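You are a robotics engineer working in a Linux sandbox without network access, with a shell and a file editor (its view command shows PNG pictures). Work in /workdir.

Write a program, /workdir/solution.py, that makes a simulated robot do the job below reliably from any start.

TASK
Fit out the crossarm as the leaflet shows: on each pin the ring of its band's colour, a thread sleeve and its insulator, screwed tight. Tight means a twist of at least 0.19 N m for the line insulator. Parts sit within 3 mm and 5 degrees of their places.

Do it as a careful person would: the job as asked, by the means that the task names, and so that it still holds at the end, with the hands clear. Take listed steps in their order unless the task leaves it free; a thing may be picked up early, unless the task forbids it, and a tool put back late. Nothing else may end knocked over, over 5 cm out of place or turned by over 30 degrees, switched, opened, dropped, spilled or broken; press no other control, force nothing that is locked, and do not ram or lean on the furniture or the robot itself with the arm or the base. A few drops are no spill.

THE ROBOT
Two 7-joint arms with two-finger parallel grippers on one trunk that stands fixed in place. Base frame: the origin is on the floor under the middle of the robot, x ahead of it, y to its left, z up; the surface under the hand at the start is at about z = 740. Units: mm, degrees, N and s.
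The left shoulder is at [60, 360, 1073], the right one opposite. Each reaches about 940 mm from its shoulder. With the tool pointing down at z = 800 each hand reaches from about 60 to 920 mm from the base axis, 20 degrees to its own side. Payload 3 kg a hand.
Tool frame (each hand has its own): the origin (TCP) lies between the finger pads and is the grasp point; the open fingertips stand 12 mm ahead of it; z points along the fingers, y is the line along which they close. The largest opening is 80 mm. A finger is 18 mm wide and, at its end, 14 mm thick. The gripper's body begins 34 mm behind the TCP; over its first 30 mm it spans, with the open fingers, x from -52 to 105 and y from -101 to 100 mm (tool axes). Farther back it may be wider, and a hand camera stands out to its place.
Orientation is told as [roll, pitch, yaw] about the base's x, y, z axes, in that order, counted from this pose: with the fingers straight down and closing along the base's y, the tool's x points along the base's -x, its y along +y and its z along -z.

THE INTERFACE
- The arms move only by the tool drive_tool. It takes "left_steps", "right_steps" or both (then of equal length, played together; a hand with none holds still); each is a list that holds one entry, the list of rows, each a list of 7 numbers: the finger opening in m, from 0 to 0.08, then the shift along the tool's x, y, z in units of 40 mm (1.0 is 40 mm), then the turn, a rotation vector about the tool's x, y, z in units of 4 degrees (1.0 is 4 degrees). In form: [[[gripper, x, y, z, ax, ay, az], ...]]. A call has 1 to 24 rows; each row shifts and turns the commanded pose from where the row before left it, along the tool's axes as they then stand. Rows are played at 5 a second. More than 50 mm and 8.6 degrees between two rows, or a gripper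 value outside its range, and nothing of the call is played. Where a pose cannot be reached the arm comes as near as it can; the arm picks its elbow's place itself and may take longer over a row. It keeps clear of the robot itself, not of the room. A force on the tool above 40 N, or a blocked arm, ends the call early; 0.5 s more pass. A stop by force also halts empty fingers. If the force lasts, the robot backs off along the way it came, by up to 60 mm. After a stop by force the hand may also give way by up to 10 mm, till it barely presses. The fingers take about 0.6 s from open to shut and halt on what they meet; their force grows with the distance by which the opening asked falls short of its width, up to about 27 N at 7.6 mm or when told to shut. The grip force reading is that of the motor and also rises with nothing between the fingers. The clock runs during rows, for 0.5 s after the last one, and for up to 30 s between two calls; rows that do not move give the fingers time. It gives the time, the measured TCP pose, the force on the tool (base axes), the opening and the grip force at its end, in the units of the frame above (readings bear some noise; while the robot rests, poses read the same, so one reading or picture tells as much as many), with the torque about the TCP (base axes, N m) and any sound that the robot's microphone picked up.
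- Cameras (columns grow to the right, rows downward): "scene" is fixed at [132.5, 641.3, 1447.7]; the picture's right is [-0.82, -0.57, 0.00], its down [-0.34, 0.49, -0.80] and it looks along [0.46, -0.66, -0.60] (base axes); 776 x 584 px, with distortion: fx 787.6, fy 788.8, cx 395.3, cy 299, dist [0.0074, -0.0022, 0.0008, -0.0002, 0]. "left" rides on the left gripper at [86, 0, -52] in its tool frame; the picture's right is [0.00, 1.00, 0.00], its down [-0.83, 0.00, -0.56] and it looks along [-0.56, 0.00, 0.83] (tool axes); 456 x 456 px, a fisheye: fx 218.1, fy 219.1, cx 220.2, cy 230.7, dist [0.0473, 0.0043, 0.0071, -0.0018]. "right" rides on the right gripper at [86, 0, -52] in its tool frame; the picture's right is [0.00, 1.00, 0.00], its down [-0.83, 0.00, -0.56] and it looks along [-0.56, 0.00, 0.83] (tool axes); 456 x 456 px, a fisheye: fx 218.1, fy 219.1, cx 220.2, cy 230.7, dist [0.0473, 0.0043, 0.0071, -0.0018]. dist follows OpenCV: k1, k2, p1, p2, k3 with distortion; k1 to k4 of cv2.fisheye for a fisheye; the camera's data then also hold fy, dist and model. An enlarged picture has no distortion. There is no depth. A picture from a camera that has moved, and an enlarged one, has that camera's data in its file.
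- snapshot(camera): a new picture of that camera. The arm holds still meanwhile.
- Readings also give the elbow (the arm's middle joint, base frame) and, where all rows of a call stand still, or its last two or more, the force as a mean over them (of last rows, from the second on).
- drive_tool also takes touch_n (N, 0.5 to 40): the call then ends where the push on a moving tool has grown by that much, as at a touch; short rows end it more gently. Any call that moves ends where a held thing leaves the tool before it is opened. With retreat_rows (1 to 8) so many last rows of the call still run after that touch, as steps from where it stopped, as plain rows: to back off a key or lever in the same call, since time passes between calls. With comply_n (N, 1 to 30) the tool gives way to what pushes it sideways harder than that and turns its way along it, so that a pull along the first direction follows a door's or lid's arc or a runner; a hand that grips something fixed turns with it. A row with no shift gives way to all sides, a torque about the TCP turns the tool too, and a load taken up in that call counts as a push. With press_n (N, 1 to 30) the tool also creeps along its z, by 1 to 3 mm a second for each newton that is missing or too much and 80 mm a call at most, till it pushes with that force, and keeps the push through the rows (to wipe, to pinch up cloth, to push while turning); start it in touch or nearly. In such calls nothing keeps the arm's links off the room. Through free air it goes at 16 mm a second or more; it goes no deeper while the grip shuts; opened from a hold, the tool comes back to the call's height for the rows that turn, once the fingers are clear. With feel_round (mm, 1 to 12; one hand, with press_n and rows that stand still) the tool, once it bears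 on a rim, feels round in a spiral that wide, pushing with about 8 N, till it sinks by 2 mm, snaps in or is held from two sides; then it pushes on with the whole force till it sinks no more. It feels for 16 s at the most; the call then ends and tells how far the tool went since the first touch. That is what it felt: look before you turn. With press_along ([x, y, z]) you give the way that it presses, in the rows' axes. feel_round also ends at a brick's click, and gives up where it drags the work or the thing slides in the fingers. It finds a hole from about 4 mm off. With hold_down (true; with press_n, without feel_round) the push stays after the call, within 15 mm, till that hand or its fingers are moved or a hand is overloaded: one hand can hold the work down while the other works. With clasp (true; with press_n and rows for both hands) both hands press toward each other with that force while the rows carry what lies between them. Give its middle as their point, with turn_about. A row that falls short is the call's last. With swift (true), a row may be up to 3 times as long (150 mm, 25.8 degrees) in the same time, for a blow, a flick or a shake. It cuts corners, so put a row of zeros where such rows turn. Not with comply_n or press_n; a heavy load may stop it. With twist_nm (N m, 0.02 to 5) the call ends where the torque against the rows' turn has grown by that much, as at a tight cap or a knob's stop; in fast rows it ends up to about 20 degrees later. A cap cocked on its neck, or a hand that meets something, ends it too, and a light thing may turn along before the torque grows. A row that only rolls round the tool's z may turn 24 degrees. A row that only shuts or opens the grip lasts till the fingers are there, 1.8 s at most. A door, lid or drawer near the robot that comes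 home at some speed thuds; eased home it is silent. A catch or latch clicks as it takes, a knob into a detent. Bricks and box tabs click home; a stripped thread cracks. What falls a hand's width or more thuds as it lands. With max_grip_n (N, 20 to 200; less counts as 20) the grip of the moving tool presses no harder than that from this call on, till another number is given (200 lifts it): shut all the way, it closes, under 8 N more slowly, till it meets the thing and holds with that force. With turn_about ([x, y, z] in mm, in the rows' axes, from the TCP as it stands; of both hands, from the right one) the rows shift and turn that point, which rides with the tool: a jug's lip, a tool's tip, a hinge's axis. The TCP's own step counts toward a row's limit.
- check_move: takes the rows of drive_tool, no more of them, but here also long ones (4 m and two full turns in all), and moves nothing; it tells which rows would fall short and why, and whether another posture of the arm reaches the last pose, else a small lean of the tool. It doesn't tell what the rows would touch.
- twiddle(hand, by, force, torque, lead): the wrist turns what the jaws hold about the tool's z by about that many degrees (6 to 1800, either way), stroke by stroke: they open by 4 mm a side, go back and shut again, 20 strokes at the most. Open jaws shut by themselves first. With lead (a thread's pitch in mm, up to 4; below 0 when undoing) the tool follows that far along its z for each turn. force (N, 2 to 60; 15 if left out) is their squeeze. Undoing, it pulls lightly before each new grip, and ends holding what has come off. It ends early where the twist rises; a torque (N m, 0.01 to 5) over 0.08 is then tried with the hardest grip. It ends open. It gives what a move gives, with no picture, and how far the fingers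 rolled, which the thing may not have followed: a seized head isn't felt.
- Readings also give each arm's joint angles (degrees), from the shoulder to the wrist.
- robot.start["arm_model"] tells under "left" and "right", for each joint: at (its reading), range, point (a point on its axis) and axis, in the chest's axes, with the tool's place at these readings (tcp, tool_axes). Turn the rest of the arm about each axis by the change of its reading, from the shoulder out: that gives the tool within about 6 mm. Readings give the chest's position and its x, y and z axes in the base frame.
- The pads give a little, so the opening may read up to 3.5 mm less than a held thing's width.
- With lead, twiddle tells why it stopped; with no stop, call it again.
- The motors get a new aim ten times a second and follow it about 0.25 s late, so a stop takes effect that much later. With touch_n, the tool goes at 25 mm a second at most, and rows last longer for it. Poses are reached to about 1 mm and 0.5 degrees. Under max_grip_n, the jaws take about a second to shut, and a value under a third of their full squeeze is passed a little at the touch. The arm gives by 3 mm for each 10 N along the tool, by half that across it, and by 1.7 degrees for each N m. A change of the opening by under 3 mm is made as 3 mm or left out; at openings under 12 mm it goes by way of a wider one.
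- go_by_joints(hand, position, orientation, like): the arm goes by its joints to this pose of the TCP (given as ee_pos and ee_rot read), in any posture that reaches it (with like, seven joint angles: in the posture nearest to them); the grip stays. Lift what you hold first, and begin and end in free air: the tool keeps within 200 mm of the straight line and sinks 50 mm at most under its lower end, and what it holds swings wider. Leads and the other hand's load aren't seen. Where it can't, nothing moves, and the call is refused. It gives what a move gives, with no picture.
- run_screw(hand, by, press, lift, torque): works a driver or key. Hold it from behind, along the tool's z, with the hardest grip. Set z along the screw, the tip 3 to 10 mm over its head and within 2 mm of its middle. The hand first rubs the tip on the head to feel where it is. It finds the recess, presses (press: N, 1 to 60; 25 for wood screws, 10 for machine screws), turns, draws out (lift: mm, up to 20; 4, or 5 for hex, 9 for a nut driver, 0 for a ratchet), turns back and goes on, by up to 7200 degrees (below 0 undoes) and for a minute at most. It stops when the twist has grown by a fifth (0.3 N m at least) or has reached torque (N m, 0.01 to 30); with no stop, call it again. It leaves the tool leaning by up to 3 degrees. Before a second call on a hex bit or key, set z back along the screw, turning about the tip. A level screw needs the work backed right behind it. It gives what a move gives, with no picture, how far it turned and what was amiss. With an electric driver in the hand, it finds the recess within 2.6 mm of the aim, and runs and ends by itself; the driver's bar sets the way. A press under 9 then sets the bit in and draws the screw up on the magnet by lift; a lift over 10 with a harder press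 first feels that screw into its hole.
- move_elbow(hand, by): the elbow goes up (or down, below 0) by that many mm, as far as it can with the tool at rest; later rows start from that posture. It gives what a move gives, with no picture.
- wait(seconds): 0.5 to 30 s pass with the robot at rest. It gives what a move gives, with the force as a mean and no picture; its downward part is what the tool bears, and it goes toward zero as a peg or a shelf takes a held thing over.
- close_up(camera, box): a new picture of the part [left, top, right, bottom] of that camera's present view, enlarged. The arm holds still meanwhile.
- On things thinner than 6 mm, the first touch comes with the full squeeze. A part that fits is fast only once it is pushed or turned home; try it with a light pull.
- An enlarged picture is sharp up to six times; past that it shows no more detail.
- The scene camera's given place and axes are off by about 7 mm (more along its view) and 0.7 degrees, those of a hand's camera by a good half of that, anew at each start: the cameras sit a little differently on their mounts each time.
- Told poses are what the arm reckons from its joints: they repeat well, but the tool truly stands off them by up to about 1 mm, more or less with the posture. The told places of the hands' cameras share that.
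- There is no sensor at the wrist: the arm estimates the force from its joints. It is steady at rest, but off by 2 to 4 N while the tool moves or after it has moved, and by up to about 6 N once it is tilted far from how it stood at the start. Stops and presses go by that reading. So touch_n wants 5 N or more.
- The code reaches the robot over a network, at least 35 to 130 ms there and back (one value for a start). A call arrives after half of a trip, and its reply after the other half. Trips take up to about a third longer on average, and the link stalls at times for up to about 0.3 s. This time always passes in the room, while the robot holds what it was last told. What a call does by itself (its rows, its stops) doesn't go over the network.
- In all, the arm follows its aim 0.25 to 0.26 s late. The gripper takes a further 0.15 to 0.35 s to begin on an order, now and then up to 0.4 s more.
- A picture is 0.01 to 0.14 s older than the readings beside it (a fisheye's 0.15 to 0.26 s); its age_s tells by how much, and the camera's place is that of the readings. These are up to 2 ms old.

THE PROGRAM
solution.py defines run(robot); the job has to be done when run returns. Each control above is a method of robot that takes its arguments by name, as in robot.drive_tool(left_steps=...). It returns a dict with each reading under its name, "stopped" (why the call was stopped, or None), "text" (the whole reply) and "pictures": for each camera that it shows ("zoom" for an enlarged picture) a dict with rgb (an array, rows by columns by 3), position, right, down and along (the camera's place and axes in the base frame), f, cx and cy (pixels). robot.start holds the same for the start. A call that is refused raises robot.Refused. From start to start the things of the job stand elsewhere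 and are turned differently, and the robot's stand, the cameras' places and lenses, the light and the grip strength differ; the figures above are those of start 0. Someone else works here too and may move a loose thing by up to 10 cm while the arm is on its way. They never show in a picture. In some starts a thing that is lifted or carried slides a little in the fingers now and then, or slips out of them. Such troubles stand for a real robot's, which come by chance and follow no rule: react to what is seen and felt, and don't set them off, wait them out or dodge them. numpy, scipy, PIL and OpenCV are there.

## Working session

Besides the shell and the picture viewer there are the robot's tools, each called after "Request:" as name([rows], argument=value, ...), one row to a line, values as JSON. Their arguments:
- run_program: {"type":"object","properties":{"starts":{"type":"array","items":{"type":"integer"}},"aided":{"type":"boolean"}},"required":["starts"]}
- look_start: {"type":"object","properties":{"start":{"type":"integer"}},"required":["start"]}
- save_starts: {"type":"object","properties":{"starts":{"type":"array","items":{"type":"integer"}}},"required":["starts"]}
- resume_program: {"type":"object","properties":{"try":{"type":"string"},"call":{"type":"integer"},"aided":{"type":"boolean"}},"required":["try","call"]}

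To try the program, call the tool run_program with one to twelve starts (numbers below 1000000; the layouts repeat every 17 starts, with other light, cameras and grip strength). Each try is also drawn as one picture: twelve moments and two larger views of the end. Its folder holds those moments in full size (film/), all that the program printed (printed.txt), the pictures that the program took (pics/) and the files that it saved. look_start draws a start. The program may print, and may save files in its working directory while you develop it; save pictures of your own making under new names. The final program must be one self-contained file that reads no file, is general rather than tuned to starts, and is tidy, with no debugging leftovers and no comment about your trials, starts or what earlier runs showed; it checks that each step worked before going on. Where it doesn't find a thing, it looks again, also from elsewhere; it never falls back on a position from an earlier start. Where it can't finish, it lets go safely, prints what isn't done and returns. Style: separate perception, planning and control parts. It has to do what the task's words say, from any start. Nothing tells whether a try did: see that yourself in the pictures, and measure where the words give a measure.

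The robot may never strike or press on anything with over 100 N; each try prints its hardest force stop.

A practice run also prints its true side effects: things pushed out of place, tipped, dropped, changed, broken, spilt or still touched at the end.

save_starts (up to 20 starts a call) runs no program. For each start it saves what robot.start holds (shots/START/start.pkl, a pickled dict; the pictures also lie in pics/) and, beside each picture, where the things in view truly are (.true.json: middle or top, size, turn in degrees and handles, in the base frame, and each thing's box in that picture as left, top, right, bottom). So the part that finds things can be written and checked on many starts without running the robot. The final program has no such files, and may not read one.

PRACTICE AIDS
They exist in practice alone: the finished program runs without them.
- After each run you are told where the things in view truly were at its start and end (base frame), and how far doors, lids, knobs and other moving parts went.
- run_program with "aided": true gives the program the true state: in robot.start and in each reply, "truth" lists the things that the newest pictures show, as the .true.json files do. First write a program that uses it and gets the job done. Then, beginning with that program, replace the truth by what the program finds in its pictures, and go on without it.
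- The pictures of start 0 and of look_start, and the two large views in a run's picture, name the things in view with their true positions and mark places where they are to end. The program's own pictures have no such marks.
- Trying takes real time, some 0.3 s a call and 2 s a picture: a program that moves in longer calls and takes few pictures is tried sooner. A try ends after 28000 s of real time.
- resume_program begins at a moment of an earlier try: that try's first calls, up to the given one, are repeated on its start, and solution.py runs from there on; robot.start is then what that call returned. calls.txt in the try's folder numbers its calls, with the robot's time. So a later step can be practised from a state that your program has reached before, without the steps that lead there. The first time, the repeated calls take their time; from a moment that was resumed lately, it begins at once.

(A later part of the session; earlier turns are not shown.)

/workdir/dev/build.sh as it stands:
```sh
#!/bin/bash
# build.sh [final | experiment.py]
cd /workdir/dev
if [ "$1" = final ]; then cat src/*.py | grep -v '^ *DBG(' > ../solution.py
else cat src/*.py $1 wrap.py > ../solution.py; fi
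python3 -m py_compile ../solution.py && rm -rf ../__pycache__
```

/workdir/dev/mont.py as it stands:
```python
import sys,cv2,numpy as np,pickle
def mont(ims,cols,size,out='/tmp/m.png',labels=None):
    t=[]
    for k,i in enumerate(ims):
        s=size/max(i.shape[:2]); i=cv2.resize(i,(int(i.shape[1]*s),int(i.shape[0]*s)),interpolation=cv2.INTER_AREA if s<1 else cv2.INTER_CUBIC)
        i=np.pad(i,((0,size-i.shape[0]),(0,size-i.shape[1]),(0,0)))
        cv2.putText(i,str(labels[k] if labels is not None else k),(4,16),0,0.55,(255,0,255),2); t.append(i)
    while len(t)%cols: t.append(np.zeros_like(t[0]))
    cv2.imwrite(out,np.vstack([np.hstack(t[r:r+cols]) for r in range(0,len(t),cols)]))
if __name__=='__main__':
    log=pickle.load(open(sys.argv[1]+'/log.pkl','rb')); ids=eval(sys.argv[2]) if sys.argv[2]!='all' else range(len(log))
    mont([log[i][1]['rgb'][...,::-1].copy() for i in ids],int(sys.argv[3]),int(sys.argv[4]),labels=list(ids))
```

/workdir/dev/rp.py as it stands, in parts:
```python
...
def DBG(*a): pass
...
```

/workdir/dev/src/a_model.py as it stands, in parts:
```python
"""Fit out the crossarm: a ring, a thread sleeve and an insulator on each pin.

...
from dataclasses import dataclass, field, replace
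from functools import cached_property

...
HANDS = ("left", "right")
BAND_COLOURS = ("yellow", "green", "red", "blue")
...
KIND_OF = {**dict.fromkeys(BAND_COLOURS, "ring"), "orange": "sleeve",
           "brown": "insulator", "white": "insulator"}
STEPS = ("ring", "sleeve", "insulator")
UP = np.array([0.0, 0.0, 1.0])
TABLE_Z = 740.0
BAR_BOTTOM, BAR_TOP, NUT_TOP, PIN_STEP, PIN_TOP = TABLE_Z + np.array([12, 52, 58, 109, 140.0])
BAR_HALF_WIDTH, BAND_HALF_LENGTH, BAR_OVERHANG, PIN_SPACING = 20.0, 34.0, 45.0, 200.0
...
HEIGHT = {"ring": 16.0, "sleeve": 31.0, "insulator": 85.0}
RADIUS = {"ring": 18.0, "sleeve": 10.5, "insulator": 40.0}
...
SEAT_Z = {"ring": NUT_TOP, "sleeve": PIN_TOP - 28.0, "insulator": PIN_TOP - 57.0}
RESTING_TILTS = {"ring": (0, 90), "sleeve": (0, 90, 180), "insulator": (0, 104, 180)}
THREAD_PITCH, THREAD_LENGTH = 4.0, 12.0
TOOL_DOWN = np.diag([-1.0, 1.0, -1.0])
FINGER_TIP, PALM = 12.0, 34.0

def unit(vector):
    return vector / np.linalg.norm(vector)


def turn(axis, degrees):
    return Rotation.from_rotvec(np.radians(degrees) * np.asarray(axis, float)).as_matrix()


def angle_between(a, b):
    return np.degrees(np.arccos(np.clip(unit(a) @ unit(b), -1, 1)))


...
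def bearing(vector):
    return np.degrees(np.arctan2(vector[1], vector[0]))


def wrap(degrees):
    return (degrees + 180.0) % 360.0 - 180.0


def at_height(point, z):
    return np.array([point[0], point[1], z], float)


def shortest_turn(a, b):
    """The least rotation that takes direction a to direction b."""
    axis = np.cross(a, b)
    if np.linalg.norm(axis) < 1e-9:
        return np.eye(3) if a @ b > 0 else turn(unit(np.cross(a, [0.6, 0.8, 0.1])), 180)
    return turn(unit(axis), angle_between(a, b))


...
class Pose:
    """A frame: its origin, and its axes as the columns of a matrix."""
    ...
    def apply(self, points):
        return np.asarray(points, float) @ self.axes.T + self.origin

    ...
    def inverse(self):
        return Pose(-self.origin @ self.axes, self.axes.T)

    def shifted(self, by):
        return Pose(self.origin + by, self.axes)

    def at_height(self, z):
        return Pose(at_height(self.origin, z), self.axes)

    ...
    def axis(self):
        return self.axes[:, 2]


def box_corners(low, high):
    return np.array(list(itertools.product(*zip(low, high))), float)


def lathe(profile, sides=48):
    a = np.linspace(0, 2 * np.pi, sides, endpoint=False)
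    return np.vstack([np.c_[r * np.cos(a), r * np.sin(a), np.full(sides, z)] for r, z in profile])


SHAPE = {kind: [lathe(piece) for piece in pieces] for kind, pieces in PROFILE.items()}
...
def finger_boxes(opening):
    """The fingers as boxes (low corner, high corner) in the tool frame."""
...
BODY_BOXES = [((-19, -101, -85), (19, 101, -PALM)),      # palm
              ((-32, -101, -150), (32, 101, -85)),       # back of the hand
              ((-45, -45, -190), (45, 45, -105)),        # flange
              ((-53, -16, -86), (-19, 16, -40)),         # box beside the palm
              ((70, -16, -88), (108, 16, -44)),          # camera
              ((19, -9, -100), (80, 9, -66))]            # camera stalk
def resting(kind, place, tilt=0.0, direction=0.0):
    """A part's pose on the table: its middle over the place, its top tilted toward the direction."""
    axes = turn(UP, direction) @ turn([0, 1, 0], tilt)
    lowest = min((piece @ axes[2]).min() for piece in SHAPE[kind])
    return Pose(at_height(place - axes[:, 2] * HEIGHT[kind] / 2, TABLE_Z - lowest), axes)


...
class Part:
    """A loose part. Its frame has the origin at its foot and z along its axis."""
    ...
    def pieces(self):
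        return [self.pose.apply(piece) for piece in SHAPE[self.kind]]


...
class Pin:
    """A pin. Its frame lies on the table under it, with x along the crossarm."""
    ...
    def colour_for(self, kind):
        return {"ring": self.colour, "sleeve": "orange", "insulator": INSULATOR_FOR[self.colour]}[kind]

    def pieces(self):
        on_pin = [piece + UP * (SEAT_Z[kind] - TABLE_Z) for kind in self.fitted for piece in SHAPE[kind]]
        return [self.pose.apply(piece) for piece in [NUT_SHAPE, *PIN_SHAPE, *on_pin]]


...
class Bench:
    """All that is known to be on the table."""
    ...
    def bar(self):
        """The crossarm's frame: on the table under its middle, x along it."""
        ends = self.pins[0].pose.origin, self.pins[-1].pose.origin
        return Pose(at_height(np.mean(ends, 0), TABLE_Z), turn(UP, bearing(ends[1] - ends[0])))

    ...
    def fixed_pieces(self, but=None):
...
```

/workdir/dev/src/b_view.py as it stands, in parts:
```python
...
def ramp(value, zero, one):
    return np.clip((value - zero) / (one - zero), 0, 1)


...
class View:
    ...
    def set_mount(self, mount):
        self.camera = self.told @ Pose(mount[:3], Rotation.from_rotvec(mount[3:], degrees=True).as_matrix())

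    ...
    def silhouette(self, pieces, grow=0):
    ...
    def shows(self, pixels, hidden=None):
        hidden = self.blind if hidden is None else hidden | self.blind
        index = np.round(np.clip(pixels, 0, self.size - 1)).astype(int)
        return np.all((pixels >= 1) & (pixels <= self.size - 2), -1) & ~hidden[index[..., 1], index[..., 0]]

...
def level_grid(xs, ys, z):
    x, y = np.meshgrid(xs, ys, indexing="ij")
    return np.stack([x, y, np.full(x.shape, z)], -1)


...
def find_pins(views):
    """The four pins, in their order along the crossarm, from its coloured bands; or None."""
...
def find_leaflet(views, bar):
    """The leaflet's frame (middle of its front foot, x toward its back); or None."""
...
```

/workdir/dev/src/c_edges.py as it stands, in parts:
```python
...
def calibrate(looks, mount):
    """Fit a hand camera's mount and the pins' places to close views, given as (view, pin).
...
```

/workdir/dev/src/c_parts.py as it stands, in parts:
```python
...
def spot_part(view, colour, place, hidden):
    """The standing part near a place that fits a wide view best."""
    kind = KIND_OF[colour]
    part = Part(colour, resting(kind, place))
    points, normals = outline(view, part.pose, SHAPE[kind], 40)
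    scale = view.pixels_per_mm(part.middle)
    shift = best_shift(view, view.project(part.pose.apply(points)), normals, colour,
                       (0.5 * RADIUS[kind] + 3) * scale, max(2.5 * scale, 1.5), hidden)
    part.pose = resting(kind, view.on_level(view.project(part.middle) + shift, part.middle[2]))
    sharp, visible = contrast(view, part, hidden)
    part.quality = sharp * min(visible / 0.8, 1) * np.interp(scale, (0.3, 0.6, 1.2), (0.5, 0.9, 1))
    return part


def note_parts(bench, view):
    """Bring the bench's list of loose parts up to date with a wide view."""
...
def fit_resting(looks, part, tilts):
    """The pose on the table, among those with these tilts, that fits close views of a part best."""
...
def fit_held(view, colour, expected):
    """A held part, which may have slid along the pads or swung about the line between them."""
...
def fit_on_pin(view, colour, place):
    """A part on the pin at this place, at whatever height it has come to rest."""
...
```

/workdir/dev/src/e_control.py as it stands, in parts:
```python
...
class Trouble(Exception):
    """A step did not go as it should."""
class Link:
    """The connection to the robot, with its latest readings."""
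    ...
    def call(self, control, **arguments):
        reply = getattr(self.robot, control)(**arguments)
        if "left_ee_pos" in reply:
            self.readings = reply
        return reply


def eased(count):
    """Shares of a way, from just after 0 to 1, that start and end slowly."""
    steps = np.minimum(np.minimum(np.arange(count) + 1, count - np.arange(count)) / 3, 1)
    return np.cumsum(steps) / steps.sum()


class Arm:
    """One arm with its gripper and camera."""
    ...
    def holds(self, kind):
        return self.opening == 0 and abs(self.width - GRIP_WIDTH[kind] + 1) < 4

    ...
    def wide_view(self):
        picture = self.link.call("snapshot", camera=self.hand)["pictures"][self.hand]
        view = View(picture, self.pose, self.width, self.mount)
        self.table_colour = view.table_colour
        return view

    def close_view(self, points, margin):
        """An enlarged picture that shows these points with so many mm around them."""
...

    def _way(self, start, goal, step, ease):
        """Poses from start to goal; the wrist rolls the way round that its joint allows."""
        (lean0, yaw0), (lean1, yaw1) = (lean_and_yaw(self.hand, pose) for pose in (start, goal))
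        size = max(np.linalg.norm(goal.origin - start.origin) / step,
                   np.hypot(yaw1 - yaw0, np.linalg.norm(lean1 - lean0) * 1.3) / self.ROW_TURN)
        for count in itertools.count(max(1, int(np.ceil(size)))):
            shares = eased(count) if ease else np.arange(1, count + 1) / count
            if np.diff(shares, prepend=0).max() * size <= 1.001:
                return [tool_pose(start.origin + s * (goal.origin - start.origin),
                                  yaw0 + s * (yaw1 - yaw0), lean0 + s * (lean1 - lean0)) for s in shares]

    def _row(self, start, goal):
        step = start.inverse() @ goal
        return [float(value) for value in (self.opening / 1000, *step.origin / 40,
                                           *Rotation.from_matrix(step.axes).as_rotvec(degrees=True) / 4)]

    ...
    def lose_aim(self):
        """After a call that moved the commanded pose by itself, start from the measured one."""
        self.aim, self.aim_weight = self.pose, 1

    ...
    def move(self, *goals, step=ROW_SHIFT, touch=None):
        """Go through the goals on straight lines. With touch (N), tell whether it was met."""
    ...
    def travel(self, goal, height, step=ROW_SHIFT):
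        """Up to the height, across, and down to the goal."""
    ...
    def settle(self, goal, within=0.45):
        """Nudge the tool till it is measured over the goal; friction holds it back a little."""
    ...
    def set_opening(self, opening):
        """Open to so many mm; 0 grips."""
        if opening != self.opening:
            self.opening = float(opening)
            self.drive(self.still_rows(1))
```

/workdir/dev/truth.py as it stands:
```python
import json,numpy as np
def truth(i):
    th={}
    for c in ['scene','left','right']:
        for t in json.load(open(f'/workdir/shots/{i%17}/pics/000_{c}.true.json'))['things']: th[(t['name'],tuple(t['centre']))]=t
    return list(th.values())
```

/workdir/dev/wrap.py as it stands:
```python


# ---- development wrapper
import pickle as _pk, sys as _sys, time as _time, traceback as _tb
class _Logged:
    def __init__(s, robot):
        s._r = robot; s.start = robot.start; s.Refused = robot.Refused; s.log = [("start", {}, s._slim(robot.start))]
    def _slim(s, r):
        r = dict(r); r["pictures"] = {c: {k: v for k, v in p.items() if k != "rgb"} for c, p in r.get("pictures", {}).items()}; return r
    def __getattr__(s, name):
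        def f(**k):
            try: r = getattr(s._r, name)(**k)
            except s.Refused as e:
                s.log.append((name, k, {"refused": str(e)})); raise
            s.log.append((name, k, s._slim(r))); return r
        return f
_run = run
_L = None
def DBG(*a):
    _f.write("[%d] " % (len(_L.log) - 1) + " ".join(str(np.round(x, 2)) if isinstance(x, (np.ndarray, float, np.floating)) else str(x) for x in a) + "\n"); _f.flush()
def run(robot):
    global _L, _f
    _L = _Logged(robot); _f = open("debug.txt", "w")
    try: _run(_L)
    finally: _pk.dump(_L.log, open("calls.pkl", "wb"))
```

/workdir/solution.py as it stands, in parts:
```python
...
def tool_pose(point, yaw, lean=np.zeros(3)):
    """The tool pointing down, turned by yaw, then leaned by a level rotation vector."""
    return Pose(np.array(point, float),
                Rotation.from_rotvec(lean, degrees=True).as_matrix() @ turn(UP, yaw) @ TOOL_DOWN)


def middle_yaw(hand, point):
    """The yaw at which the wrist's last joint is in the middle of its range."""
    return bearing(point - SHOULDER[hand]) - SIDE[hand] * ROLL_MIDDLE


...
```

```bash
cd /workdir/dev; cat > src/d_plan.py <<'E'
# ============================================================================
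# Planning
# ============================================================================

SIDE = {"left": 1, "right": -1}
SHOULDER = {hand: np.array([60.0, 360.0 * side, 1073.0]) for hand, side in SIDE.items()}
WRIST_BEHIND, WRIST_ASIDE, WRIST_RADIUS, WRIST_REACH = 207.0, 88.0, 62.0, (290.0, 700.0)
ROLL_MIDDLE, ROLL_HALF_RANGE = 45.0, 145.0

OPENING = {"ring": 52.0, "sleeve": 37.0, "insulator": 74.0}
GRIP_HEIGHTS = {"ring": (8,), "sleeve": (22, 28), "insulator": (67,)}
PITCHES = {"standing": (0, 10, -10, 20, -20, 30, -30), "lying": (0, 15, -15, -25, 30, 45, 55)}
RELEASE_Z = {"ring": PIN_STEP - 15, "sleeve": SEAT_Z["sleeve"], "insulator": SEAT_Z["insulator"] + THREAD_LENGTH}
ABOVE_PIN = PIN_TOP + 14
ABOVE_PARTS = TABLE_Z + HEIGHT["insulator"] + 12


def tool_pose(point, yaw, lean=np.zeros(3)):
    """The tool pointing down, turned by yaw, then leaned by a level rotation vector."""
    return Pose(np.array(point, float),
                Rotation.from_rotvec(lean, degrees=True).as_matrix() @ turn(UP, yaw) @ TOOL_DOWN)


def pitched(pose, degrees):
    """The tool swung about the line on which it closes; above 0 its camera rises."""
    return Pose(pose.origin, pose.axes @ turn([0, 1, 0], degrees))


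def middle_yaw(hand, point):
    """The yaw at which the wrist's last joint is in the middle of its range."""
    return bearing(point - SHOULDER[hand]) - SIDE[hand] * ROLL_MIDDLE


def lean_and_yaw(hand, pose):
    lean = shortest_turn(-UP, pose.axis)
    middle = middle_yaw(hand, pose.origin)
    yaw = middle + wrap(bearing(-lean.T @ pose.axes[:, 0]) - middle)
    return Rotation.from_matrix(lean).as_rotvec(degrees=True), yaw


def between(hand, start, goal, shares):
    """Poses on the way from start to goal; the wrist rolls the way round that its joint allows."""
    (lean0, yaw0), (lean1, yaw1) = lean_and_yaw(hand, start), lean_and_yaw(hand, goal)
    return [tool_pose(start.origin + share * (goal.origin - start.origin),
                      yaw0 + share * (yaw1 - yaw0), lean0 + share * (lean1 - lean0)) for share in shares]


def wrist_of(hand, pose):
    flange = pose.origin - WRIST_BEHIND * pose.axis
    inward = SHOULDER[hand] - flange
    return flange + WRIST_ASIDE * unit(inward - (inward @ pose.axis) * pose.axis)


def strain(hand, pose):
    """A cost that grows as a pose nears the arm's limits, and is infinite beyond them."""
    stretch = np.linalg.norm(wrist_of(hand, pose) - SHOULDER[hand])
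    if not WRIST_REACH[0] < stretch < WRIST_REACH[1]:
        return np.inf
    roll = abs(lean_and_yaw(hand, pose)[1] - middle_yaw(hand, pose.origin)) / ROLL_HALF_RANGE
    return np.inf if roll > 1 else roll ** 4 + roll / 4 + 2 * ramp(stretch, WRIST_REACH[1] - 35, WRIST_REACH[1])


def box_surface(low, high, spacing=8):
    counts = np.ceil((np.array(high) - low) / spacing).astype(int) + 1
    points = np.stack(np.meshgrid(*map(np.linspace, low, high, counts)), -1).reshape(-1, 3)
    return points[np.any(np.isclose(points, low) | np.isclose(points, high), axis=1)]


@lru_cache(maxsize=None)
def hand_points(opening):
    return np.vstack([box_surface(*box) for box in BODY_BOXES + finger_boxes(opening)])


WRIST_POINTS = lathe([(WRIST_RADIUS * np.cos(a), -WRIST_RADIUS * np.sin(a)) for a in np.linspace(0, 1.5, 9)], 30)


def arm_points(hand, pose, opening):
    """Points on the hand, the wrist and the end of the forearm."""
    wrist = wrist_of(hand, pose)
    joints = [wrist + along * unit(SHOULDER[hand] - wrist) for along in (0, 70, 140)]
    return np.vstack([pose.apply(hand_points(round(opening)))] + [WRIST_POINTS + joint for joint in joints])


class Terrain:
    """The top of all that is on the table, as a map of heights."""
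    CORNER, CELL, CELLS = np.array([0.0, -900.0]), 2.0, np.array([620, 900])
    MARGIN_COSTS = ((24, 0.0), (14, 0.7), (8, 2.0), (4, 6.0))

    def __init__(self, pieces):
        self.heights = np.full(self.CELLS, TABLE_Z, np.float32)
        for piece in sorted(pieces, key=lambda piece: piece[:, 2].max()):
            cv2.fillConvexPoly(self.heights, cv2.convexHull(self._cells(piece)[:, ::-1].copy()), float(piece[:, 2].max()))
        self._grown = {}

    def _cells(self, points):
        return np.clip(np.round((points[:, :2] - self.CORNER) / self.CELL), 0, self.CELLS - 1).astype(np.int32)

    def headroom(self, points, margin):
        """How far the points stay above everything that lies within the margin beside them."""
        if margin not in self._grown:
            size = 2 * int(margin / self.CELL) + 1
            self._grown[margin] = cv2.dilate(self.heights, cv2.getStructuringElement(cv2.MORPH_ELLIPSE, (size, size)))
        return (points[:, 2] - self._grown[margin][tuple(self._cells(points).T)]).min()

    def tightness(self, points):
        """A cost that grows as the points come near to things, and is infinite where they touch."""
        return next((cost for margin, cost in self.MARGIN_COSTS if self.headroom(points, margin) > 3), np.inf)

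    def open_spots(self, bar):
        """Places between the robot and the crossarm that both arms reach, the roomiest first."""
        room = cv2.distanceTransform((self.heights <= TABLE_Z).astype(np.uint8), cv2.DIST_L2, 5) * self.CELL
        spots = level_grid(np.arange(370, bar.origin[0] - 60, 10.0), np.arange(-150, 151, 10.0), TABLE_Z)
        score = np.minimum(room[tuple(self._cells(spots.reshape(-1, 3)).T)], 150).reshape(spots.shape[:2])
        score = score - 0.1 * np.abs(spots[..., 1])
        found = []
        while len(found) < 6 and score.max() > 35:
            found.append(spots[np.unravel_index(score.argmax(), score.shape)])
            score[np.linalg.norm(spots - found[-1], axis=-1) < 45] = 0
        return found


def travel_height(hand, start, goal, opening, load, terrain):
    """How high the tool must go between two poses, with its load (points in its frame)."""
    height = goal.origin[2]
    for pose in between(hand, start, goal, np.linspace(0, 1, 25)):
        points = np.vstack([arm_points(hand, pose, opening), pose.apply(load)])
        spare = min(terrain.headroom(points, 14) - 12, points[:, 2].min() - ABOVE_PARTS)
        height = max(height, pose.origin[2] - spare)
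    return height


@dataclass(eq=False)
class Grasp:
    """A way to take a part, and where that hand can then put it: on its pin, or at a stop on the table."""
    hand: str
    pose: Pose
    hold: Pose
    cost: float
    stop: Pose = None


def touches_body(kind, hold):
    points = hold.apply(np.vstack(SHAPE[kind]))
    return any(np.all((points > np.subtract(low, 3)) & (points < np.add(high, 3)), axis=1).any()
               for low, high in BODY_BOXES)


def grasps(part, terrain, hands=HANDS):
    """All ways to take a part from the table, the easiest first."""
    standing = abs(part.pose.axis[2]) > 0.9
    yaws = np.arange(0, 360, 15) if standing else bearing(part.pose.axis) + np.array([0, 180])
    found = []
    for pitch, height, yaw in itertools.product(
            PITCHES["standing" if standing else "lying"], GRIP_HEIGHTS[part.kind], yaws):
        pose = pitched(tool_pose(part.pose.apply([0, 0, height]), yaw), pitch)
        fingertips = pose.apply([(x, 0, FINGER_TIP) for x in (-9, 9)])[:, 2].min()
        pose = pose.shifted(UP * max(TABLE_Z + 3.5 - fingertips, 0))
        hold = pose.inverse() @ part.pose
        for hand in hands:
            cost = abs(pitch) / 6 + height / 30 + max(strain(hand, pose), strain(hand, pose.shifted(130 * UP)))
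            if cost < np.inf and not touches_body(part.kind, hold):
                cost += terrain.tightness(arm_points(hand, pose, OPENING[part.kind]))
                if cost < np.inf:
                    found.append(Grasp(hand, pose, hold, cost))
    return sorted(found, key=lambda grasp: grasp.cost)


def tool_for(hold, target):
    """The tool's pose at which the part that it holds has the target pose."""
    return target @ hold.inverse()


def best_way_down(hand, kind, hold, targets, rise, terrain):
    """Of these poses for a held part, the one that is easiest to lower it to, and its cost."""
    best, best_cost = None, np.inf
    for target in targets:
        pose = tool_for(hold, target)
        cost = max(strain(hand, pose), strain(hand, pose.shifted(rise * UP))) + 20 * max(pose.axis[2], 0)
        if cost < best_cost:
            cost += terrain.tightness(arm_points(hand, pose, OPENING[kind]))
        if cost < best_cost:
            best, best_cost = target, cost
    return best, best_cost


def all_round(pose):
    """The pose turned about the upright through its origin, in steps."""
    return [Pose(pose.origin, turn(UP, yaw) @ pose.axes) for yaw in range(0, 360, 15)]


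def way_onto_pin(hand, kind, hold, pin, terrain):
    if hand not in pin.seen_by:
        return None, np.inf
    target = Pose(at_height(pin.place(hand), RELEASE_Z[kind]))
    return best_way_down(hand, kind, hold, all_round(target), ABOVE_PIN + 10 - RELEASE_Z[kind], terrain)


def way_onto_table(grasp, kind, spot, tilt, terrain):
    """The pose in which a grasped part is best set down at a spot with that tilt, and the cost."""
    closing = grasp.hold.axes[1]
    level = resting(kind, spot, tilt) @ Pose(np.zeros(3), turn(UP, 90 - bearing(closing)))
    flipped = level @ Pose(np.zeros(3), turn(UP, 180))
    targets = all_round(level) + (all_round(flipped) if tilt else [])
    return best_way_down(grasp.hand, kind, grasp.hold, targets, 130, terrain)


def distinct(options):
    """The best grasp for each hand and way of holding."""
    best = {}
    for grasp in options:
        best.setdefault((grasp.hand, *np.round(grasp.hold.axis, 1)), grasp)
    return list(best.values())


def plan_direct(part, pin, around_part, around_pin):
    """The easiest grasp from which the part goes straight onto the pin; or None."""
    options = [replace(grasp, cost=grasp.cost + way_onto_pin(grasp.hand, part.kind, grasp.hold, pin, around_pin)[1])
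               for grasp in distinct(grasps(part, around_part, list(pin.seen_by)))]
    return min((grasp for grasp in options if grasp.cost < np.inf), key=lambda grasp: grasp.cost, default=None)


def plan_stop(bench, part, around_part, onward):
    """A grasp that takes the part to an open spot. onward(part) is the cost of going on from there."""
    options = distinct(grasps(part, around_part))
    for spot in around_part.open_spots(bench.bar):
        best = None
        for tilt in RESTING_TILTS[part.kind][:2]:
            for grasp in options:
                stop, cost = way_onto_table(grasp, part.kind, spot, tilt, around_part)
                cost += grasp.cost + tilt / 10
                if cost < (best.cost if best else np.inf):
                    cost += onward(Part(part.colour, stop))
                    if cost < (best.cost if best else np.inf):
                        best = replace(grasp, cost=cost, stop=stop)
        if best:
            return best
    return None


def plan_move(bench, part, pin):
    """The next grasp on a part's way to its pin; or None."""
    around_part, around_pin = Terrain(bench.pieces(part)), Terrain(bench.pieces(part, pin))

    def onward(moved):
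        grasp = plan_direct(moved, pin, around_part, around_pin)
        return grasp.cost if grasp else np.inf

    return plan_direct(part, pin, around_part, around_pin) or plan_stop(bench, part, around_part, onward)


def assign(bench, pin, kind):
    """The loose part for a pin: like parts go to their pins in the order in which they stand."""
    colour, along = pin.colour_for(kind), bench.bar.axes[:, 0]
    waiting = [other for other in bench.pins if other.colour_for(kind) == colour and kind not in other.fitted]
    parts = sorted((part for part in bench.parts if part.colour == colour), key=lambda part: part.middle @ along)
    if len(parts) == len(waiting):
        return parts[waiting.index(pin)]
    return max(parts, key=lambda part: part.quality, default=None)


def look_poses(hand, part, near, terrain):
    """Poses from which a hand sees a part well, those most like the pose near first."""
    top = at_height(part.middle, TABLE_Z + 130 + HEIGHT[part.kind] / 2)
    found = []
    for yaw, pitch in itertools.product(range(0, 360, 30), (0, 15, -15, 30)):
        pose = pitched(tool_pose(top, yaw), pitch)
        pose = pose.shifted(UP * max(12 - terrain.headroom(arm_points(hand, pose, 80), 14), 0))
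        camera = pose.apply(CAMERA_IN_TOOL)
        rim = part.pose.apply(lathe([(RADIUS[part.kind], 4)], 12))
        rays = rim[:, None] + np.linspace(0.05, 0.8, 40)[:, None] * (camera - rim)[:, None]
        blocked = np.mean([terrain.headroom(ray, 0) < 0 for ray in rays])
        unlike = np.degrees(Rotation.from_matrix(pose.axes @ near.axes.T).magnitude())
        found.append((strain(hand, pose) + 8 * blocked + unlike / 90 + abs(pitch) / 20
                      + (pose.origin[2] - top[2]) / 60, pose))
    return [pose for cost, pose in sorted(found, key=lambda option: option[0]) if cost < np.inf]


E
python3 - <<'E'
s=open('src/a_model.py').read()
s=s.replace("from functools import cached_property","from functools import cached_property, lru_cache")
s=s.replace("FINGER_TIP, PALM = 12.0, 34.0","FINGER_TIP, PALM, CAMERA_IN_TOOL = 12.0, 34.0, (86.0, 0.0, -52.0)")
open('src/a_model.py','w').write(s)
s=open('src/e_control.py').read()
old=s[s.index("    def _way(self"):s.index("    def _row(self")]
new='''    def _way(self, start, goal, step, ease):
        """Poses from start to goal, each within a row's reach of the one before."""
        (lean0, yaw0), (lean1, yaw1) = lean_and_yaw(self.hand, start), lean_and_yaw(self.hand, goal)
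        size = max(np.linalg.norm(goal.origin - start.origin) / step,
                   (abs(yaw1 - yaw0) + np.linalg.norm(lean1 - lean0)) / self.ROW_TURN)
        for count in itertools.count(max(1, int(np.ceil(size)))):
            shares = eased(count) if ease else np.arange(1, count + 1) / count
            if np.diff(shares, prepend=0).max() * size <= 1.001:
                return between(self.hand, start, goal, shares)

'''
s=s.replace(old,new)
open('src/e_control.py','w').write(s)
E
cat > src/f_job.py <<'E'
# ============================================================================
# The job
# ============================================================================

SURVEY_Z = 1100.0
SURVEY_STOPS = ((480, 380), (700, 340), (670, 80), (460, 100))
PARKING_PLACE = (330, 560)
PIN_LOOKS = ((90, 0, 0), (0, -30, 30), (-90, 0, 0))    # yaw, step aside and rise of the tool over a pin
TOUCH_N, TIGHT_NM, TRIES = 6.0, 0.5, 8
NO_LOAD = np.zeros((0, 3))


class Job:
    def __init__(self, robot):
        self.link = Link(robot)
        self.arms = {hand: Arm(self.link, hand) for hand in HANDS}
        self.bench = None

    # ---- getting about

    def go(self, arm, goal, load=NO_LOAD):
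        """Travel to a pose, over whatever is in the way."""
        height = SURVEY_Z
        if self.bench is not None:
            terrain = Terrain(self.bench.fixed_pieces())
            height = travel_height(arm.hand, arm.aim, goal, arm.width, load, terrain)
        arm.travel(goal, height)

    def park(self, arm):
        place = tool_pose([PARKING_PLACE[0], PARKING_PLACE[1] * SIDE[arm.hand], SURVEY_Z], 0)
        if np.linalg.norm(arm.aim.origin - place.origin) > 20:
            arm.travel(place, SURVEY_Z)

    def use(self, hand):
        """The arm of that hand, once the other one is out of its way."""
        for other in self.arms.values():
            if other.hand != hand:
                self.park(other)
        return self.arms[hand]

    # ---- looking

    def survey(self, turned=0):
        """Wide views from all over the table, by hand."""
        views = {hand: [] for hand in HANDS}
        for hand in HANDS:
            arm = self.use(hand)
            arm.set_opening(80)
            for x, y in SURVEY_STOPS:
                arm.travel(tool_pose([x, y * SIDE[hand], SURVEY_Z], -turned * SIDE[hand]), SURVEY_Z)
                views[hand].append(arm.wide_view())
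        return views

    def learn_bench(self):
        """Find the crossarm and the leaflet, calibrate the cameras on the pins, and find the parts."""
        for turned in (0, 60, -45):
            views = self.survey(turned)
            pins = find_pins(views["left"] + views["right"])
            if pins:
                break
        else:
            raise Trouble("the crossarm's pins were not found")
        self.bench = Bench(pins)
        self.bench.leaflet = find_leaflet(views["left"] + views["right"], self.bench.bar)
        for hand in HANDS[::-1]:
            self.learn_pins(self.use(hand))
        for pin in pins:
            pin.pose = next(iter(pin.seen_by.values()), pin.pose)
        for hand in HANDS:
            for view in views[hand]:
                view.set_mount(self.arms[hand].mount)
                note_parts(self.bench, view)
        DBG("parts", [(p.colour, p.middle[:2].round().tolist(), round(float(p.quality), 2)) for p in self.bench.parts])

    def learn_pins(self, arm):
        """Look closely at each pin that the arm can work at, from several sides."""
        looks = []
        for extra in (0, 35, -35):
            for number, pin in enumerate(self.bench.pins):
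                above = at_height(pin.place(), PIN_TOP + 45)
                middle = middle_yaw(arm.hand, above) + extra
                if strain(arm.hand, tool_pose(at_height(above, ABOVE_PIN + 90), middle)) == np.inf:
                    continue
                for yaw, aside, rise in PIN_LOOKS[::(-1) ** number]:
                    pose = tool_pose(above + rise * UP, middle + yaw)
                    pose = pose.shifted(aside * pose.axes[:, 1])
                    if strain(arm.hand, pose) < np.inf:
                        self.go(arm, pose)
                        band = box_corners((-BAND_HALF_LENGTH, -BAR_HALF_WIDTH, BAR_TOP - TABLE_Z),
                                           (BAND_HALF_LENGTH, BAR_HALF_WIDTH, BAR_TOP - TABLE_Z))
                        points = np.vstack([pin.pose.apply(band), at_height(above, PIN_TOP + 8)])
                        looks.append((arm.close_view(points, 10), pin))
            if not looks:
                return
            arm.mount, poses, agree = calibrate(looks, np.zeros(6))
            if agree > 0.55:
                for pin, pose in poses.items():
                    pin.seen_by[arm.hand] = pose
                return

    def search(self, colour):
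        """Look all over the table, from new sides each time, till a part of that colour shows."""
        for turned in (0, 70, -45, 140):
            for views in self.survey(turned).values():
                for view in views:
                    note_parts(self.bench, view)
            if any(part.colour == colour for part in self.bench.parts):
                return
        raise Trouble(f"no {colour} {KIND_OF[colour]} was found")

    def close_look(self, arm, part):
        view = arm.close_view(np.vstack(part.pieces()), 8 + 0.3 * RADIUS[part.kind])
        return view, view.silhouette(self.bench.fixed_pieces(), grow=4)

    def examine(self, arm, part, near):
        """Go over a part and measure how it rests; it replaces the one in the bench's list."""
        poses = look_poses(arm.hand, part, near, Terrain(self.bench.pieces(part)))
        if not poses:
            raise Trouble(f"the {part.kind} is out of reach")
        self.go(arm, poses[0])
        note_parts(self.bench, arm.wide_view())
        alike = [other for other in self.bench.parts if other.colour == part.colour]
        found = min(alike, key=lambda other: np.linalg.norm(other.middle - part.middle), default=None)
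        if found is None or np.linalg.norm(found.middle - part.middle) > 60:
            raise Trouble(f"the {part.colour} {part.kind} is no longer where it was")
        self.bench.parts.remove(found)
        looks = [self.close_look(arm, found)]
        fitted = fit_resting(looks, found, [0])
        DBG("examine", part.colour, part.middle, fitted.middle, fitted.quality)
        if fitted.quality < 0.6:
            eyes = [pose.apply(CAMERA_IN_TOOL) for pose in poses]
            self.go(arm, next((pose for pose, eye in zip(poses, eyes) if np.linalg.norm(eye - eyes[0]) > 110), poses[-1]))
            looks.append(self.close_look(arm, found))
            fitted = fit_resting(looks, found, RESTING_TILTS[part.kind])
            DBG("examine2", fitted.middle, fitted.pose.axis, fitted.quality)
            if fitted.quality < 0.35:
                raise Trouble(f"what looked like the {part.colour} {part.kind} is something else")
        self.bench.parts.append(fitted)
        return fitted

    def measure_hold(self, arm, colour, hold):
        """How a held part now sits in the fingers."""
        kind = KIND_OF[colour]
        if not arm.holds(kind):
            raise Trouble(f"the {kind} is no longer in the hand")
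        view = arm.close_view((arm.pose @ hold).apply(np.vstack(SHAPE[kind])), 12)
        fitted = fit_held(view, colour, hold)
        measured = view.tool.inverse() @ fitted.pose
        DBG("hold", colour, fitted.quality, measured.apply([0, 0, HEIGHT[kind] / 2]) - hold.apply([0, 0, HEIGHT[kind] / 2]), measured.axis - hold.axis, arm.width)
        return measured if fitted.quality > 0.35 else hold

    def look_at_pin(self, arm, pin, kind):
        """The part of that kind that the hand sees on the pin below it; or None."""
        place = pin.place(arm.hand)
        ends = [at_height(place, z) for z in (SEAT_Z[kind], SEAT_Z[kind] + HEIGHT[kind] + 15)]
        view = arm.close_view(np.array(ends), RADIUS[kind] + 5)
        part = fit_on_pin(view, pin.colour_for(kind), place)
        DBG("on pin", kind, part.quality, part.pose.origin - at_height(place, SEAT_Z[kind]), part.pose.axis)
        return part if part.quality > 0.3 else None

    # ---- handling

    def pick(self, arm, part, grasp):
        arm.set_opening(OPENING[part.kind])
        self.go(arm, grasp.pose.at_height(max(ABOVE_PARTS + 20, grasp.pose.origin[2] + 40)))
        if arm.move(grasp.pose, step=5, touch=TOUCH_N + 2):
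            raise Trouble(f"the hand met something on its way to the {part.kind}")
        arm.settle(grasp.pose, within=0.8)
        arm.set_opening(0)
        DBG("pick", arm.hand, part.colour, grasp.cost, arm.width, arm.pose.origin - grasp.pose.origin)
        if not arm.holds(part.kind):
            raise Trouble(f"the fingers did not get the {part.kind}")
        self.bench.parts.remove(part)
        return arm.pose.inverse() @ part.pose

    def hover(self, arm, colour, hold, target):
        """Carry a part to the target pose, allowing for how it sits in the fingers by then."""
        self.go(arm, tool_for(hold, target), hold.apply(np.vstack(SHAPE[KIND_OF[colour]])))
        for _ in range(3):
            before, hold = hold, self.measure_hold(arm, colour, hold)
            arm.move(tool_for(hold, target), step=15)
            if np.linalg.norm(hold.origin - before.origin) < 3:
                break
        arm.settle(tool_for(hold, target))
        return hold

    def let_go(self, arm, kind):
        arm.set_opening(OPENING[kind])
        arm.move(arm.aim.at_height(max(arm.aim.origin[2] + 40, ABOVE_PIN + 30)))

    def put_on_table(self, arm, colour, hold, stop):
        kind = KIND_OF[colour]
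        hold = self.hover(arm, colour, hold, stop.shifted((ABOVE_PARTS - TABLE_Z) * UP))
        arm.move(tool_for(hold, stop).shifted(-1 * UP), step=5, touch=TOUCH_N)
        self.bench.parts.append(Part(colour, stop))
        self.let_go(arm, kind)

    def put_on_pin(self, arm, pin, kind, hold):
        colour = pin.colour_for(kind)
        target, _ = way_onto_pin(arm.hand, kind, hold, pin, Terrain(self.bench.pieces(pin)))
        if target is None:
            raise Trouble(f"the {kind} can't be brought onto the pin as it is held")
        for attempt in range(3):
            hold = self.hover(arm, colour, hold, target.at_height(ABOVE_PIN))
            sink = ABOVE_PIN - RELEASE_Z[kind] + (0 if kind == "ring" else 4)
            touched = arm.move(arm.aim.shifted(-sink * UP), step=3, touch=TOUCH_N)
            foot = (arm.pose @ hold).origin
            DBG("lowered", kind, touched, foot - target.origin, arm.force)
            if foot[2] < {"ring": PIN_TOP - 18}.get(kind, RELEASE_Z[kind] + 6):
                return self.let_go(arm, kind)
            arm.move(arm.aim.shifted((ABOVE_PIN - foot[2]) * UP), step=10)
        raise Trouble(f"the {kind} did not go onto the {pin.colour} pin")

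    def screw_tight(self, arm, pin, foot_z):
        place = pin.place(arm.hand)
        grip = tool_pose(at_height(place, foot_z + GRIP_HEIGHTS["insulator"][0]), middle_yaw(arm.hand, place))
        arm.set_opening(OPENING["insulator"])
        self.go(arm, grip.shifted(45 * UP))
        if arm.move(grip, step=5, touch=TOUCH_N + 2):
            raise Trouble("the hand met something on its way to the insulator")
        arm.settle(grip)
        reply = self.link.call("twiddle", hand=arm.hand, by=1800, force=25, torque=TIGHT_NM, lead=THREAD_PITCH)
        DBG("twiddle", reply["stopped"], arm.pose.origin - grip.origin, reply["text"][-300:])
        arm.lose_aim()
        arm.opening = arm.width
        self.let_go(arm, "insulator")

    def recover(self):
        for arm in self.arms.values():
            arm.lose_aim()
            arm.set_opening(80)
            if arm.aim.origin[2] < ABOVE_PIN + 30:
                arm.move(arm.aim.at_height(ABOVE_PIN + 40))

    def fit(self, pin, kind):
        """One go at bringing a part to its pin; it may end at a stop on the table."""
        colour = pin.colour_for(kind)
        if assign(self.bench, pin, kind) is None:
            self.search(colour)
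        part = assign(self.bench, pin, kind)
        grasp = plan_move(self.bench, part, pin)
        if grasp is None:
            raise Trouble(f"there is no way to take the {colour} {kind}")
        arm = self.use(grasp.hand)
        part = self.examine(arm, part, grasp.pose)
        grasp = plan_move(self.bench, part, pin)
        if grasp is None:
            raise Trouble(f"there is no way to take the {colour} {kind}")
        arm = self.use(grasp.hand)
        hold = self.pick(arm, part, grasp)
        if grasp.stop is not None:
            return self.put_on_table(arm, colour, hold, grasp.stop)
        self.put_on_pin(arm, pin, kind, hold)
        seen = self.look_at_pin(arm, pin, kind)
        if kind == "insulator":
            self.screw_tight(arm, pin, RELEASE_Z[kind])
            seen = self.look_at_pin(arm, pin, kind)
        pin.fitted.append(kind)

    def do(self):
        self.learn_bench()
        for kind in STEPS:
            for pin in self.bench.pins:
                for _ in range(TRIES):
                    if kind in pin.fitted or len(pin.fitted) < STEPS.index(kind):
                        break
                    try:
                        self.fit(pin, kind)
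                    except Trouble as trouble:
                        print(f"{pin.colour} pin, {kind}: {trouble}")
                        DBG("TROUBLE", pin.colour, kind, trouble)
                        self.recover()
        for arm in self.arms.values():
            self.park(arm)


def run(robot):
    Job(robot).do()
E
cat > t9.py <<'E'
from rp import *
BAR={2:(620,20),0:(570,-30),3:(570,70),5:(670,-130),9:(670,-30),12:(620,120),14:(570,70)}
def bench_of(s):
    T=truth(s); x,y=BAR[s]
    pins=[Pin(c,Pose(np.array([x,y+300-200*i,740.]),turn(UP,-90))) for i,c in enumerate(BAND_COLOURS)]
    for p in pins:
        for h in HANDS:
            if strain(h,tool_pose(at_height(p.place(),ABOVE_PIN+90),middle_yaw(h,p.place())))<np.inf: p.seen_by[h]=p.pose
    b=Bench(pins); cols={'phase ring':list(BAND_COLOURS),'thread sleeve':['orange']*4}
    ins=['brown']*3+['white']
    for t in T:
        if t['name']=='leaflet': b.leaflet=Pose(np.array([t['centre'][0]-96,t['centre'][1],740.]))
        elif t['name'] in cols or 'insulator' in t['name']:
            c=cols.get(t['name'],ins).pop(0); b.parts.append(Part(c,resting(KIND_OF[c],np.array(t['centre']))))
    return b
for s in BAR:
    b=bench_of(s); out=[]; t0=time.time()
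    for kind in STEPS:
        for pin in b.pins:
            part=assign(b,pin,kind)
            if part is None: out.append('none'); continue
            g=plan_move(b,part,pin)
            out.append('FAIL' if g is None else '%s%.0f/%.0f%s'%(g.hand[0],g.cost,angle_between(g.pose.axis,-UP),'R' if g.stop else ''))
            b.parts.remove(part); pin.fitted.append(kind)
    print(s,' '.join(out),round(time.time()-t0,1))
E
python3 t9.py
```

```text
2 l9/10 l0/0 r1/0 r1/0 l11/20 l2/0 r1/0 r3/0 l2/0 r2/0 r2/0 l5/0R 3.7
0 l1/0 l0/0 l0/0 r0/0 FAIL l3/10 r5/10 r1/0 l2/0 r2/0 l2/0 l5/0R 4.7
3 l0/0 l4/10 l0/0 r1/0 l1/0 r1/0 r1/0 r1/0 l2/0 r2/0 r2/0 l5/0R 4.3
5 l0/0 l6/20 r0/0 r0/0 l5/10 l1/0 r3/10 r1/0 l4/0 r2/0 r2/0 r6/10 2.6
9 l0/0 r8/20 FAIL r6/20 l3/10 l1/0 r9/10 r8/0 l4/0 r3/0 r3/0 FAIL 3.0
12 l1/0 l0/0 l4/10 r3/10 l8/30 FAIL l1/0 l5/0 l2/0 l2/0 r2/0 l6/10 3.4
14 l2/10 l2/0 FAIL r0/0 l1/0 l9/10 r1/0 r5/10 l2/0 r2/0 r4/10 r5/10 3.4
```

```bash
cd /workdir/dev; cat >> t9.py <<'E'
E
python3 - <<'E'
s=open('t9.py').read()
s=s.replace("            b.parts.remove(part)","            if g is None: print('   ',s,part.colour,part.middle,'pin',pin.place(),'dx',part.middle[0]-pin.place()[0],'ngrasps',len(grasps(part,Terrain(b.pieces(part)))),'near',[(o.colour,(o.middle-part.middle)[:2]) for o in b.parts if o is not part and np.linalg.norm(o.middle-part.middle)<130],b.leaflet.origin)\n            b.parts.remove(part)")
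open('t9.py','w').write(s)
E
python3 t9.py | grep '^   '
```

```text
    0 orange [537.   73.  755.5] pin [570. 270. 740.] dx -33.0 ngrasps 0 near [('orange', array([ 96., -58.])), ('orange', array([  -9., -122.]))] [768. -30. 740.]Traceback (most recent call last):
  File "/workdir/dev/t9.py", line 24, in <module>
    if g is None: print('   ',s,part.colour,part.middle,'pin',pin.place(),'dx',part.middle[0]-pin.place()[0],'ngrasps',len(grasps(part,Terrain(b.pieces(part)))),'near',[(o.colour,(o.middle-part.middle)[:2]) for o in b.parts if o is not part and np.linalg.norm(o.middle-part.middle)<130],b.leaflet.origin)
                                                                                                                                                                                                                                                                                               ^^^^^^^^^^^^^^^^
AttributeError: 'NoneType' object has no attribute 'origin'
```

```bash
cd /workdir/dev; python3 - <<'E'
s=open('t9.py').read()
s=s.replace("b.leaflet.origin)","b.leaflet and b.leaflet.origin)")
open('t9.py','w').write(s)
s=open('src/d_plan.py').read()
s=s.replace('''        pose = pose.shifted(UP * max(TABLE_Z + 3.5 - fingertips, 0))
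''','''        aside = at_height(pose.axis, 0) * (-12 if standing else 0)
        pose = pose.shifted(aside + UP * max(TABLE_Z + 3.5 - fingertips, 0))
''')
s=s.replace("np.array([0.0, -900.0]), 2.0, np.array([620, 900])","np.array([100.0, -800.0]), 1.25, np.array([800, 1280])")
s=s.replace("((24, 0.0), (14, 0.7), (8, 2.0), (4, 6.0))","((20, 0.0), (12.5, 0.7), (7.5, 2.0), (5, 4.0), (2.5, 10.0))")
s=s.replace("cv2.getStructuringElement(cv2.MORPH_ELLIPSE, (size, size)))\n        return (points","np.ones((size, size), np.uint8))\n        return (points")
s=s.replace("headroom(points, 14)","headroom(points, 12.5)").replace("pose, 80), 14)","pose, 80), 12.5)")
open('src/d_plan.py','w').write(s)
E
python3 t9.py
```

```text
2 l13/10 l0/0 r3/0 r1/0 l9/20 l2/0 r1/0 r3/0 l2/0 r2/0 r2/0 l5/0R 3.1
0 l1/0 l0/0 l0/0 r0/0 l16/30 l3/10 r3/10 r1/0 l2/0 r2/0 l2/0 r9/20 3.2
3 l0/0 l3/10 l0/0 r0/0 l1/0 r1/0 r1/0 r1/0 l2/0 r2/0 r2/0 l5/0R 3.7
5 l0/0 l6/20 r0/0 r0/0 l5/10 l1/0 r3/10 r1/0 l4/0 r2/0 r2/0 r6/10 2.2
    9 red [632.  77. 748.] pin [ 670. -130.  740.] dx -38.0 ngrasps 0 near [('white', array([115., -24.]))] None
    9 white [747.   53.  782.5] pin [ 670. -330.  740.] dx 77.0 ngrasps 0 near [] None
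9 l0/0 r8/20 FAIL r4/20 l3/0 l1/0 r13/10 r6/0 l4/0 r3/0 r3/0 FAIL 3.2
12 l2/0 l0/0 l4/10 r3/10 l7/30 l7/10 l1/0 l5/10 l2/0 l2/0 r2/0 l5/10 2.8
    14 red [524. 166. 748.] pin [570. -30. 740.] dx -46.0 ngrasps 0 near [('orange', array([-119.,  -23.])), ('orange', array([  9., -74.]))] None
14 l2/10 l2/10 FAIL r0/0 l1/0 l5/10 r1/0 r5/10 l2/0 r2/0 r4/10 r5/10 3.5
```

```bash
cd /workdir/dev; sed -i 's/^for s in BAR:/for s in BAR if __name__=="__main__" else []:/' t9.py; cat > t10.py <<'E'
from t9 import *
for s,xy in ((9,(632,77)),(14,(524,166)),(0,(537,73)),(2,None)):
    b=bench_of(s); part=min(b.parts,key=lambda p:np.linalg.norm(p.middle[:2]-xy)) if xy else b.parts[0]
    if xy is None: part=assign(b,b.pins[0],'ring')
    T=Terrain(b.pieces(part)); print(s,part.colour,part.middle)
    for lift,side in itertools.product((0,3,5),(0,16)):
        best=[]
        for yaw,pitch,sg in itertools.product([y+k for y in range(-40,41,5) for k in (0,180)],range(-30,55,5),(-1,1) if side else (0,)):
            pose=pitched(tool_pose(part.pose.apply([0,0,GRIP_HEIGHTS[part.kind][-1]]),yaw),pitch)
            ft=pose.apply([(x,0,12) for x in (-9,9)])[:,2].min()
            pose=pose.shifted(at_height(pose.axis,0)*-12+UP*(max(743.5-ft,0)+lift)+pose.axes[:,1]*side*sg)
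            if strain('left',pose)==np.inf: continue
            P=arm_points('left',pose,OPENING[part.kind] if not side else 80)
            m=0
            for mm in (1.25,2.5,3.75,5,7.5,10,12.5):
                if T.headroom(P,mm)>3: m=mm
                else: break
            best.append((m,-abs(pitch),yaw,pitch))
        print('  ',lift,side,[(m,y,p) for m,_,y,p in sorted(best)[::-1][:4]])
E
python3 t10.py
```

```text
9 red [632.  77. 748.]
   0 0 [(3.75, 0, -25), (3.75, -5, -25), (3.75, 180, 50), (3.75, 175, 50)]
   0 16 [(5, 170, 50), (3.75, 0, -25), (3.75, -5, -25), (3.75, 180, 50)]
   3 0 [(7.5, 0, -30), (5, 5, -30), (5, -5, -30), (3.75, 0, -25)]
   3 16 [(7.5, 0, -30), (5, -5, -30), (5, 190, 50), (5, 170, 50)]
   5 0 [(7.5, 0, -30), (5, 5, -30), (5, -5, -30), (3.75, 0, -25)]
   5 16 [(7.5, 0, -30), (5, -5, -30), (5, 190, 50), (5, 170, 50)]
14 red [524. 166. 748.]
   0 0 [(10, 170, 50), (7.5, -10, -25), (7.5, 165, 50), (5, -5, -25)]
   0 16 [(7.5, 0, -25), (7.5, -5, -25), (7.5, 180, 50), (7.5, 175, 50)]
   3 0 [(10, -10, -30), (10, 170, 50), (7.5, -10, -25), (7.5, 175, 50)]
   3 16 [(7.5, 0, -25), (7.5, -5, -25), (7.5, 0, -30), (7.5, -5, -30)]
   5 0 [(10, -10, -30), (10, 170, 50), (7.5, -10, -25), (7.5, 175, 50)]
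   5 16 [(7.5, 0, -25), (7.5, -5, -25), (7.5, 0, -30), (7.5, -5, -30)]
0 orange [537.   73.  755.5]
   0 0 [(0, 220, 0), (0, 215, 0), (0, 210, 0), (0, 205, 0)]
   0 16 [(1.25, 180, 10), (1.25, 180, 15), (0, 220, 0), (0, 220, 0)]
   3 0 [(0, 220, 0), (0, 215, 0), (0, 210, 0), (0, 205, 0)]
   3 16 [(1.25, 180, 10), (1.25, 180, 15), (0, 220, 0), (0, 220, 0)]
   5 0 [(3.75, 185, 50), (3.75, 180, 50), (3.75, 175, 50), (0, 220, 0)]
   5 16 [(3.75, 180, 50), (2.5, 185, 50), (2.5, 180, 50), (2.5, 175, 50)]
2 yellow [661. -56. 748.]
   0 0 [(2.5, 0, 10), (0, 220, 0), (0, 215, 0), (0, 210, 0)]
   0 16 [(10, 180, -15), (10, 0, 15), (7.5, 180, -10), (7.5, 0, 10)]
   3 0 [(5, -5, 10), (3.75, 170, -10), (3.75, -10, 10), (2.5, 175, -10)]
   3 16 [(10, 180, -10), (10, 0, 10), (10, 180, -15), (10, 0, 15)]
   5 0 [(5, -5, 10), (3.75, 170, -10), (3.75, -10, 10), (2.5, 175, -10)]
   5 16 [(10, 180, -10), (10, 0, 10), (10, 180, -15), (10, 0, 15)]
```

```bash
cd /workdir/dev; cat > x2.py <<'E'
def run(robot):
    job=Job(robot); job.learn_bench(); b=job.bench
    tall=[p for p in b.parts if p.kind=='insulator']
    pin=max(b.pins,key=lambda pin:min(np.linalg.norm((p.middle-pin.place())[:2]) for p in tall))
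    h=min(pin.seen_by,key=lambda h:np.linalg.norm(pin.place()-SHOULDER[h])); a=job.use(h); P=pin.place(h); DBG(h,P)
    a.set_opening(37)
    for x,y in [(-64,0),(-56,0),(-45,0),(-30,0),(30,0),(45,0),(60,0),(68,0),(85,0),(108,0),(118,0),(-40,19),(-40,25),(-40,31),(-40,-19),(-40,-25),(88,19),(88,25),(88,31),(88,-25),(48,12),(48,18),(48,-18),(23,60),(28,60),(34,60),(40,60),(-23,60),(-28,60),(-34,60),(0,85),(0,104),(0,111),(0,-104),(0,-111)]:
        g=tool_pose(at_height(P,870),0); g=g.shifted(-g.axes@[x,y,0])
        a.travel(g,900); a.settle(g)
        t=a.move(g.at_height(808 if abs(x)<38 else 785),step=4,touch=6)
        DBG('probe',x,y,t,round(880-a.pose.origin[2],1),a.force)
        a.move(g)
    T=Terrain(b.pieces()); room=cv2.distanceTransform((T.heights<=740).astype(np.uint8),cv2.DIST_L2,5)*T.CELL
    G=level_grid(np.arange(400,520,10.),SIDE[h]*np.arange(0,420,10.),740).reshape(-1,3); r=room[tuple(T._cells(G).T)]; S=G[r.argmax()]; DBG(S,r.max())
    for pitch in (-25,-35,-45,-60,45,55,65,80):
        # lean the hand along y so that it stays clear of the bar
        g=pitched(tool_pose(at_height(S,900),SIDE[h]*90*np.sign(pitch)),pitch)
        if strain(h,g)==np.inf: g=pitched(tool_pose(at_height(S,900),-SIDE[h]*90*np.sign(pitch)),pitch)
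        try:
            a.travel(g,980); low=arm_points(h,g,37)[:,2].min()
            a.move(g.at_height(900-low+740+25)); t=a.move(g.at_height(900-low+740-12),step=3,touch=6)
            DBG('table',pitch,t,'model low point at',round(arm_points(h,a.pose,37)[:,2].min(),1),a.force)
            a.move(g)
        except Trouble as e: DBG(pitch,e); a.lose_aim(); a.move(a.aim.at_height(950))
E
./build.sh x2.py
```

```text
(no output)
```

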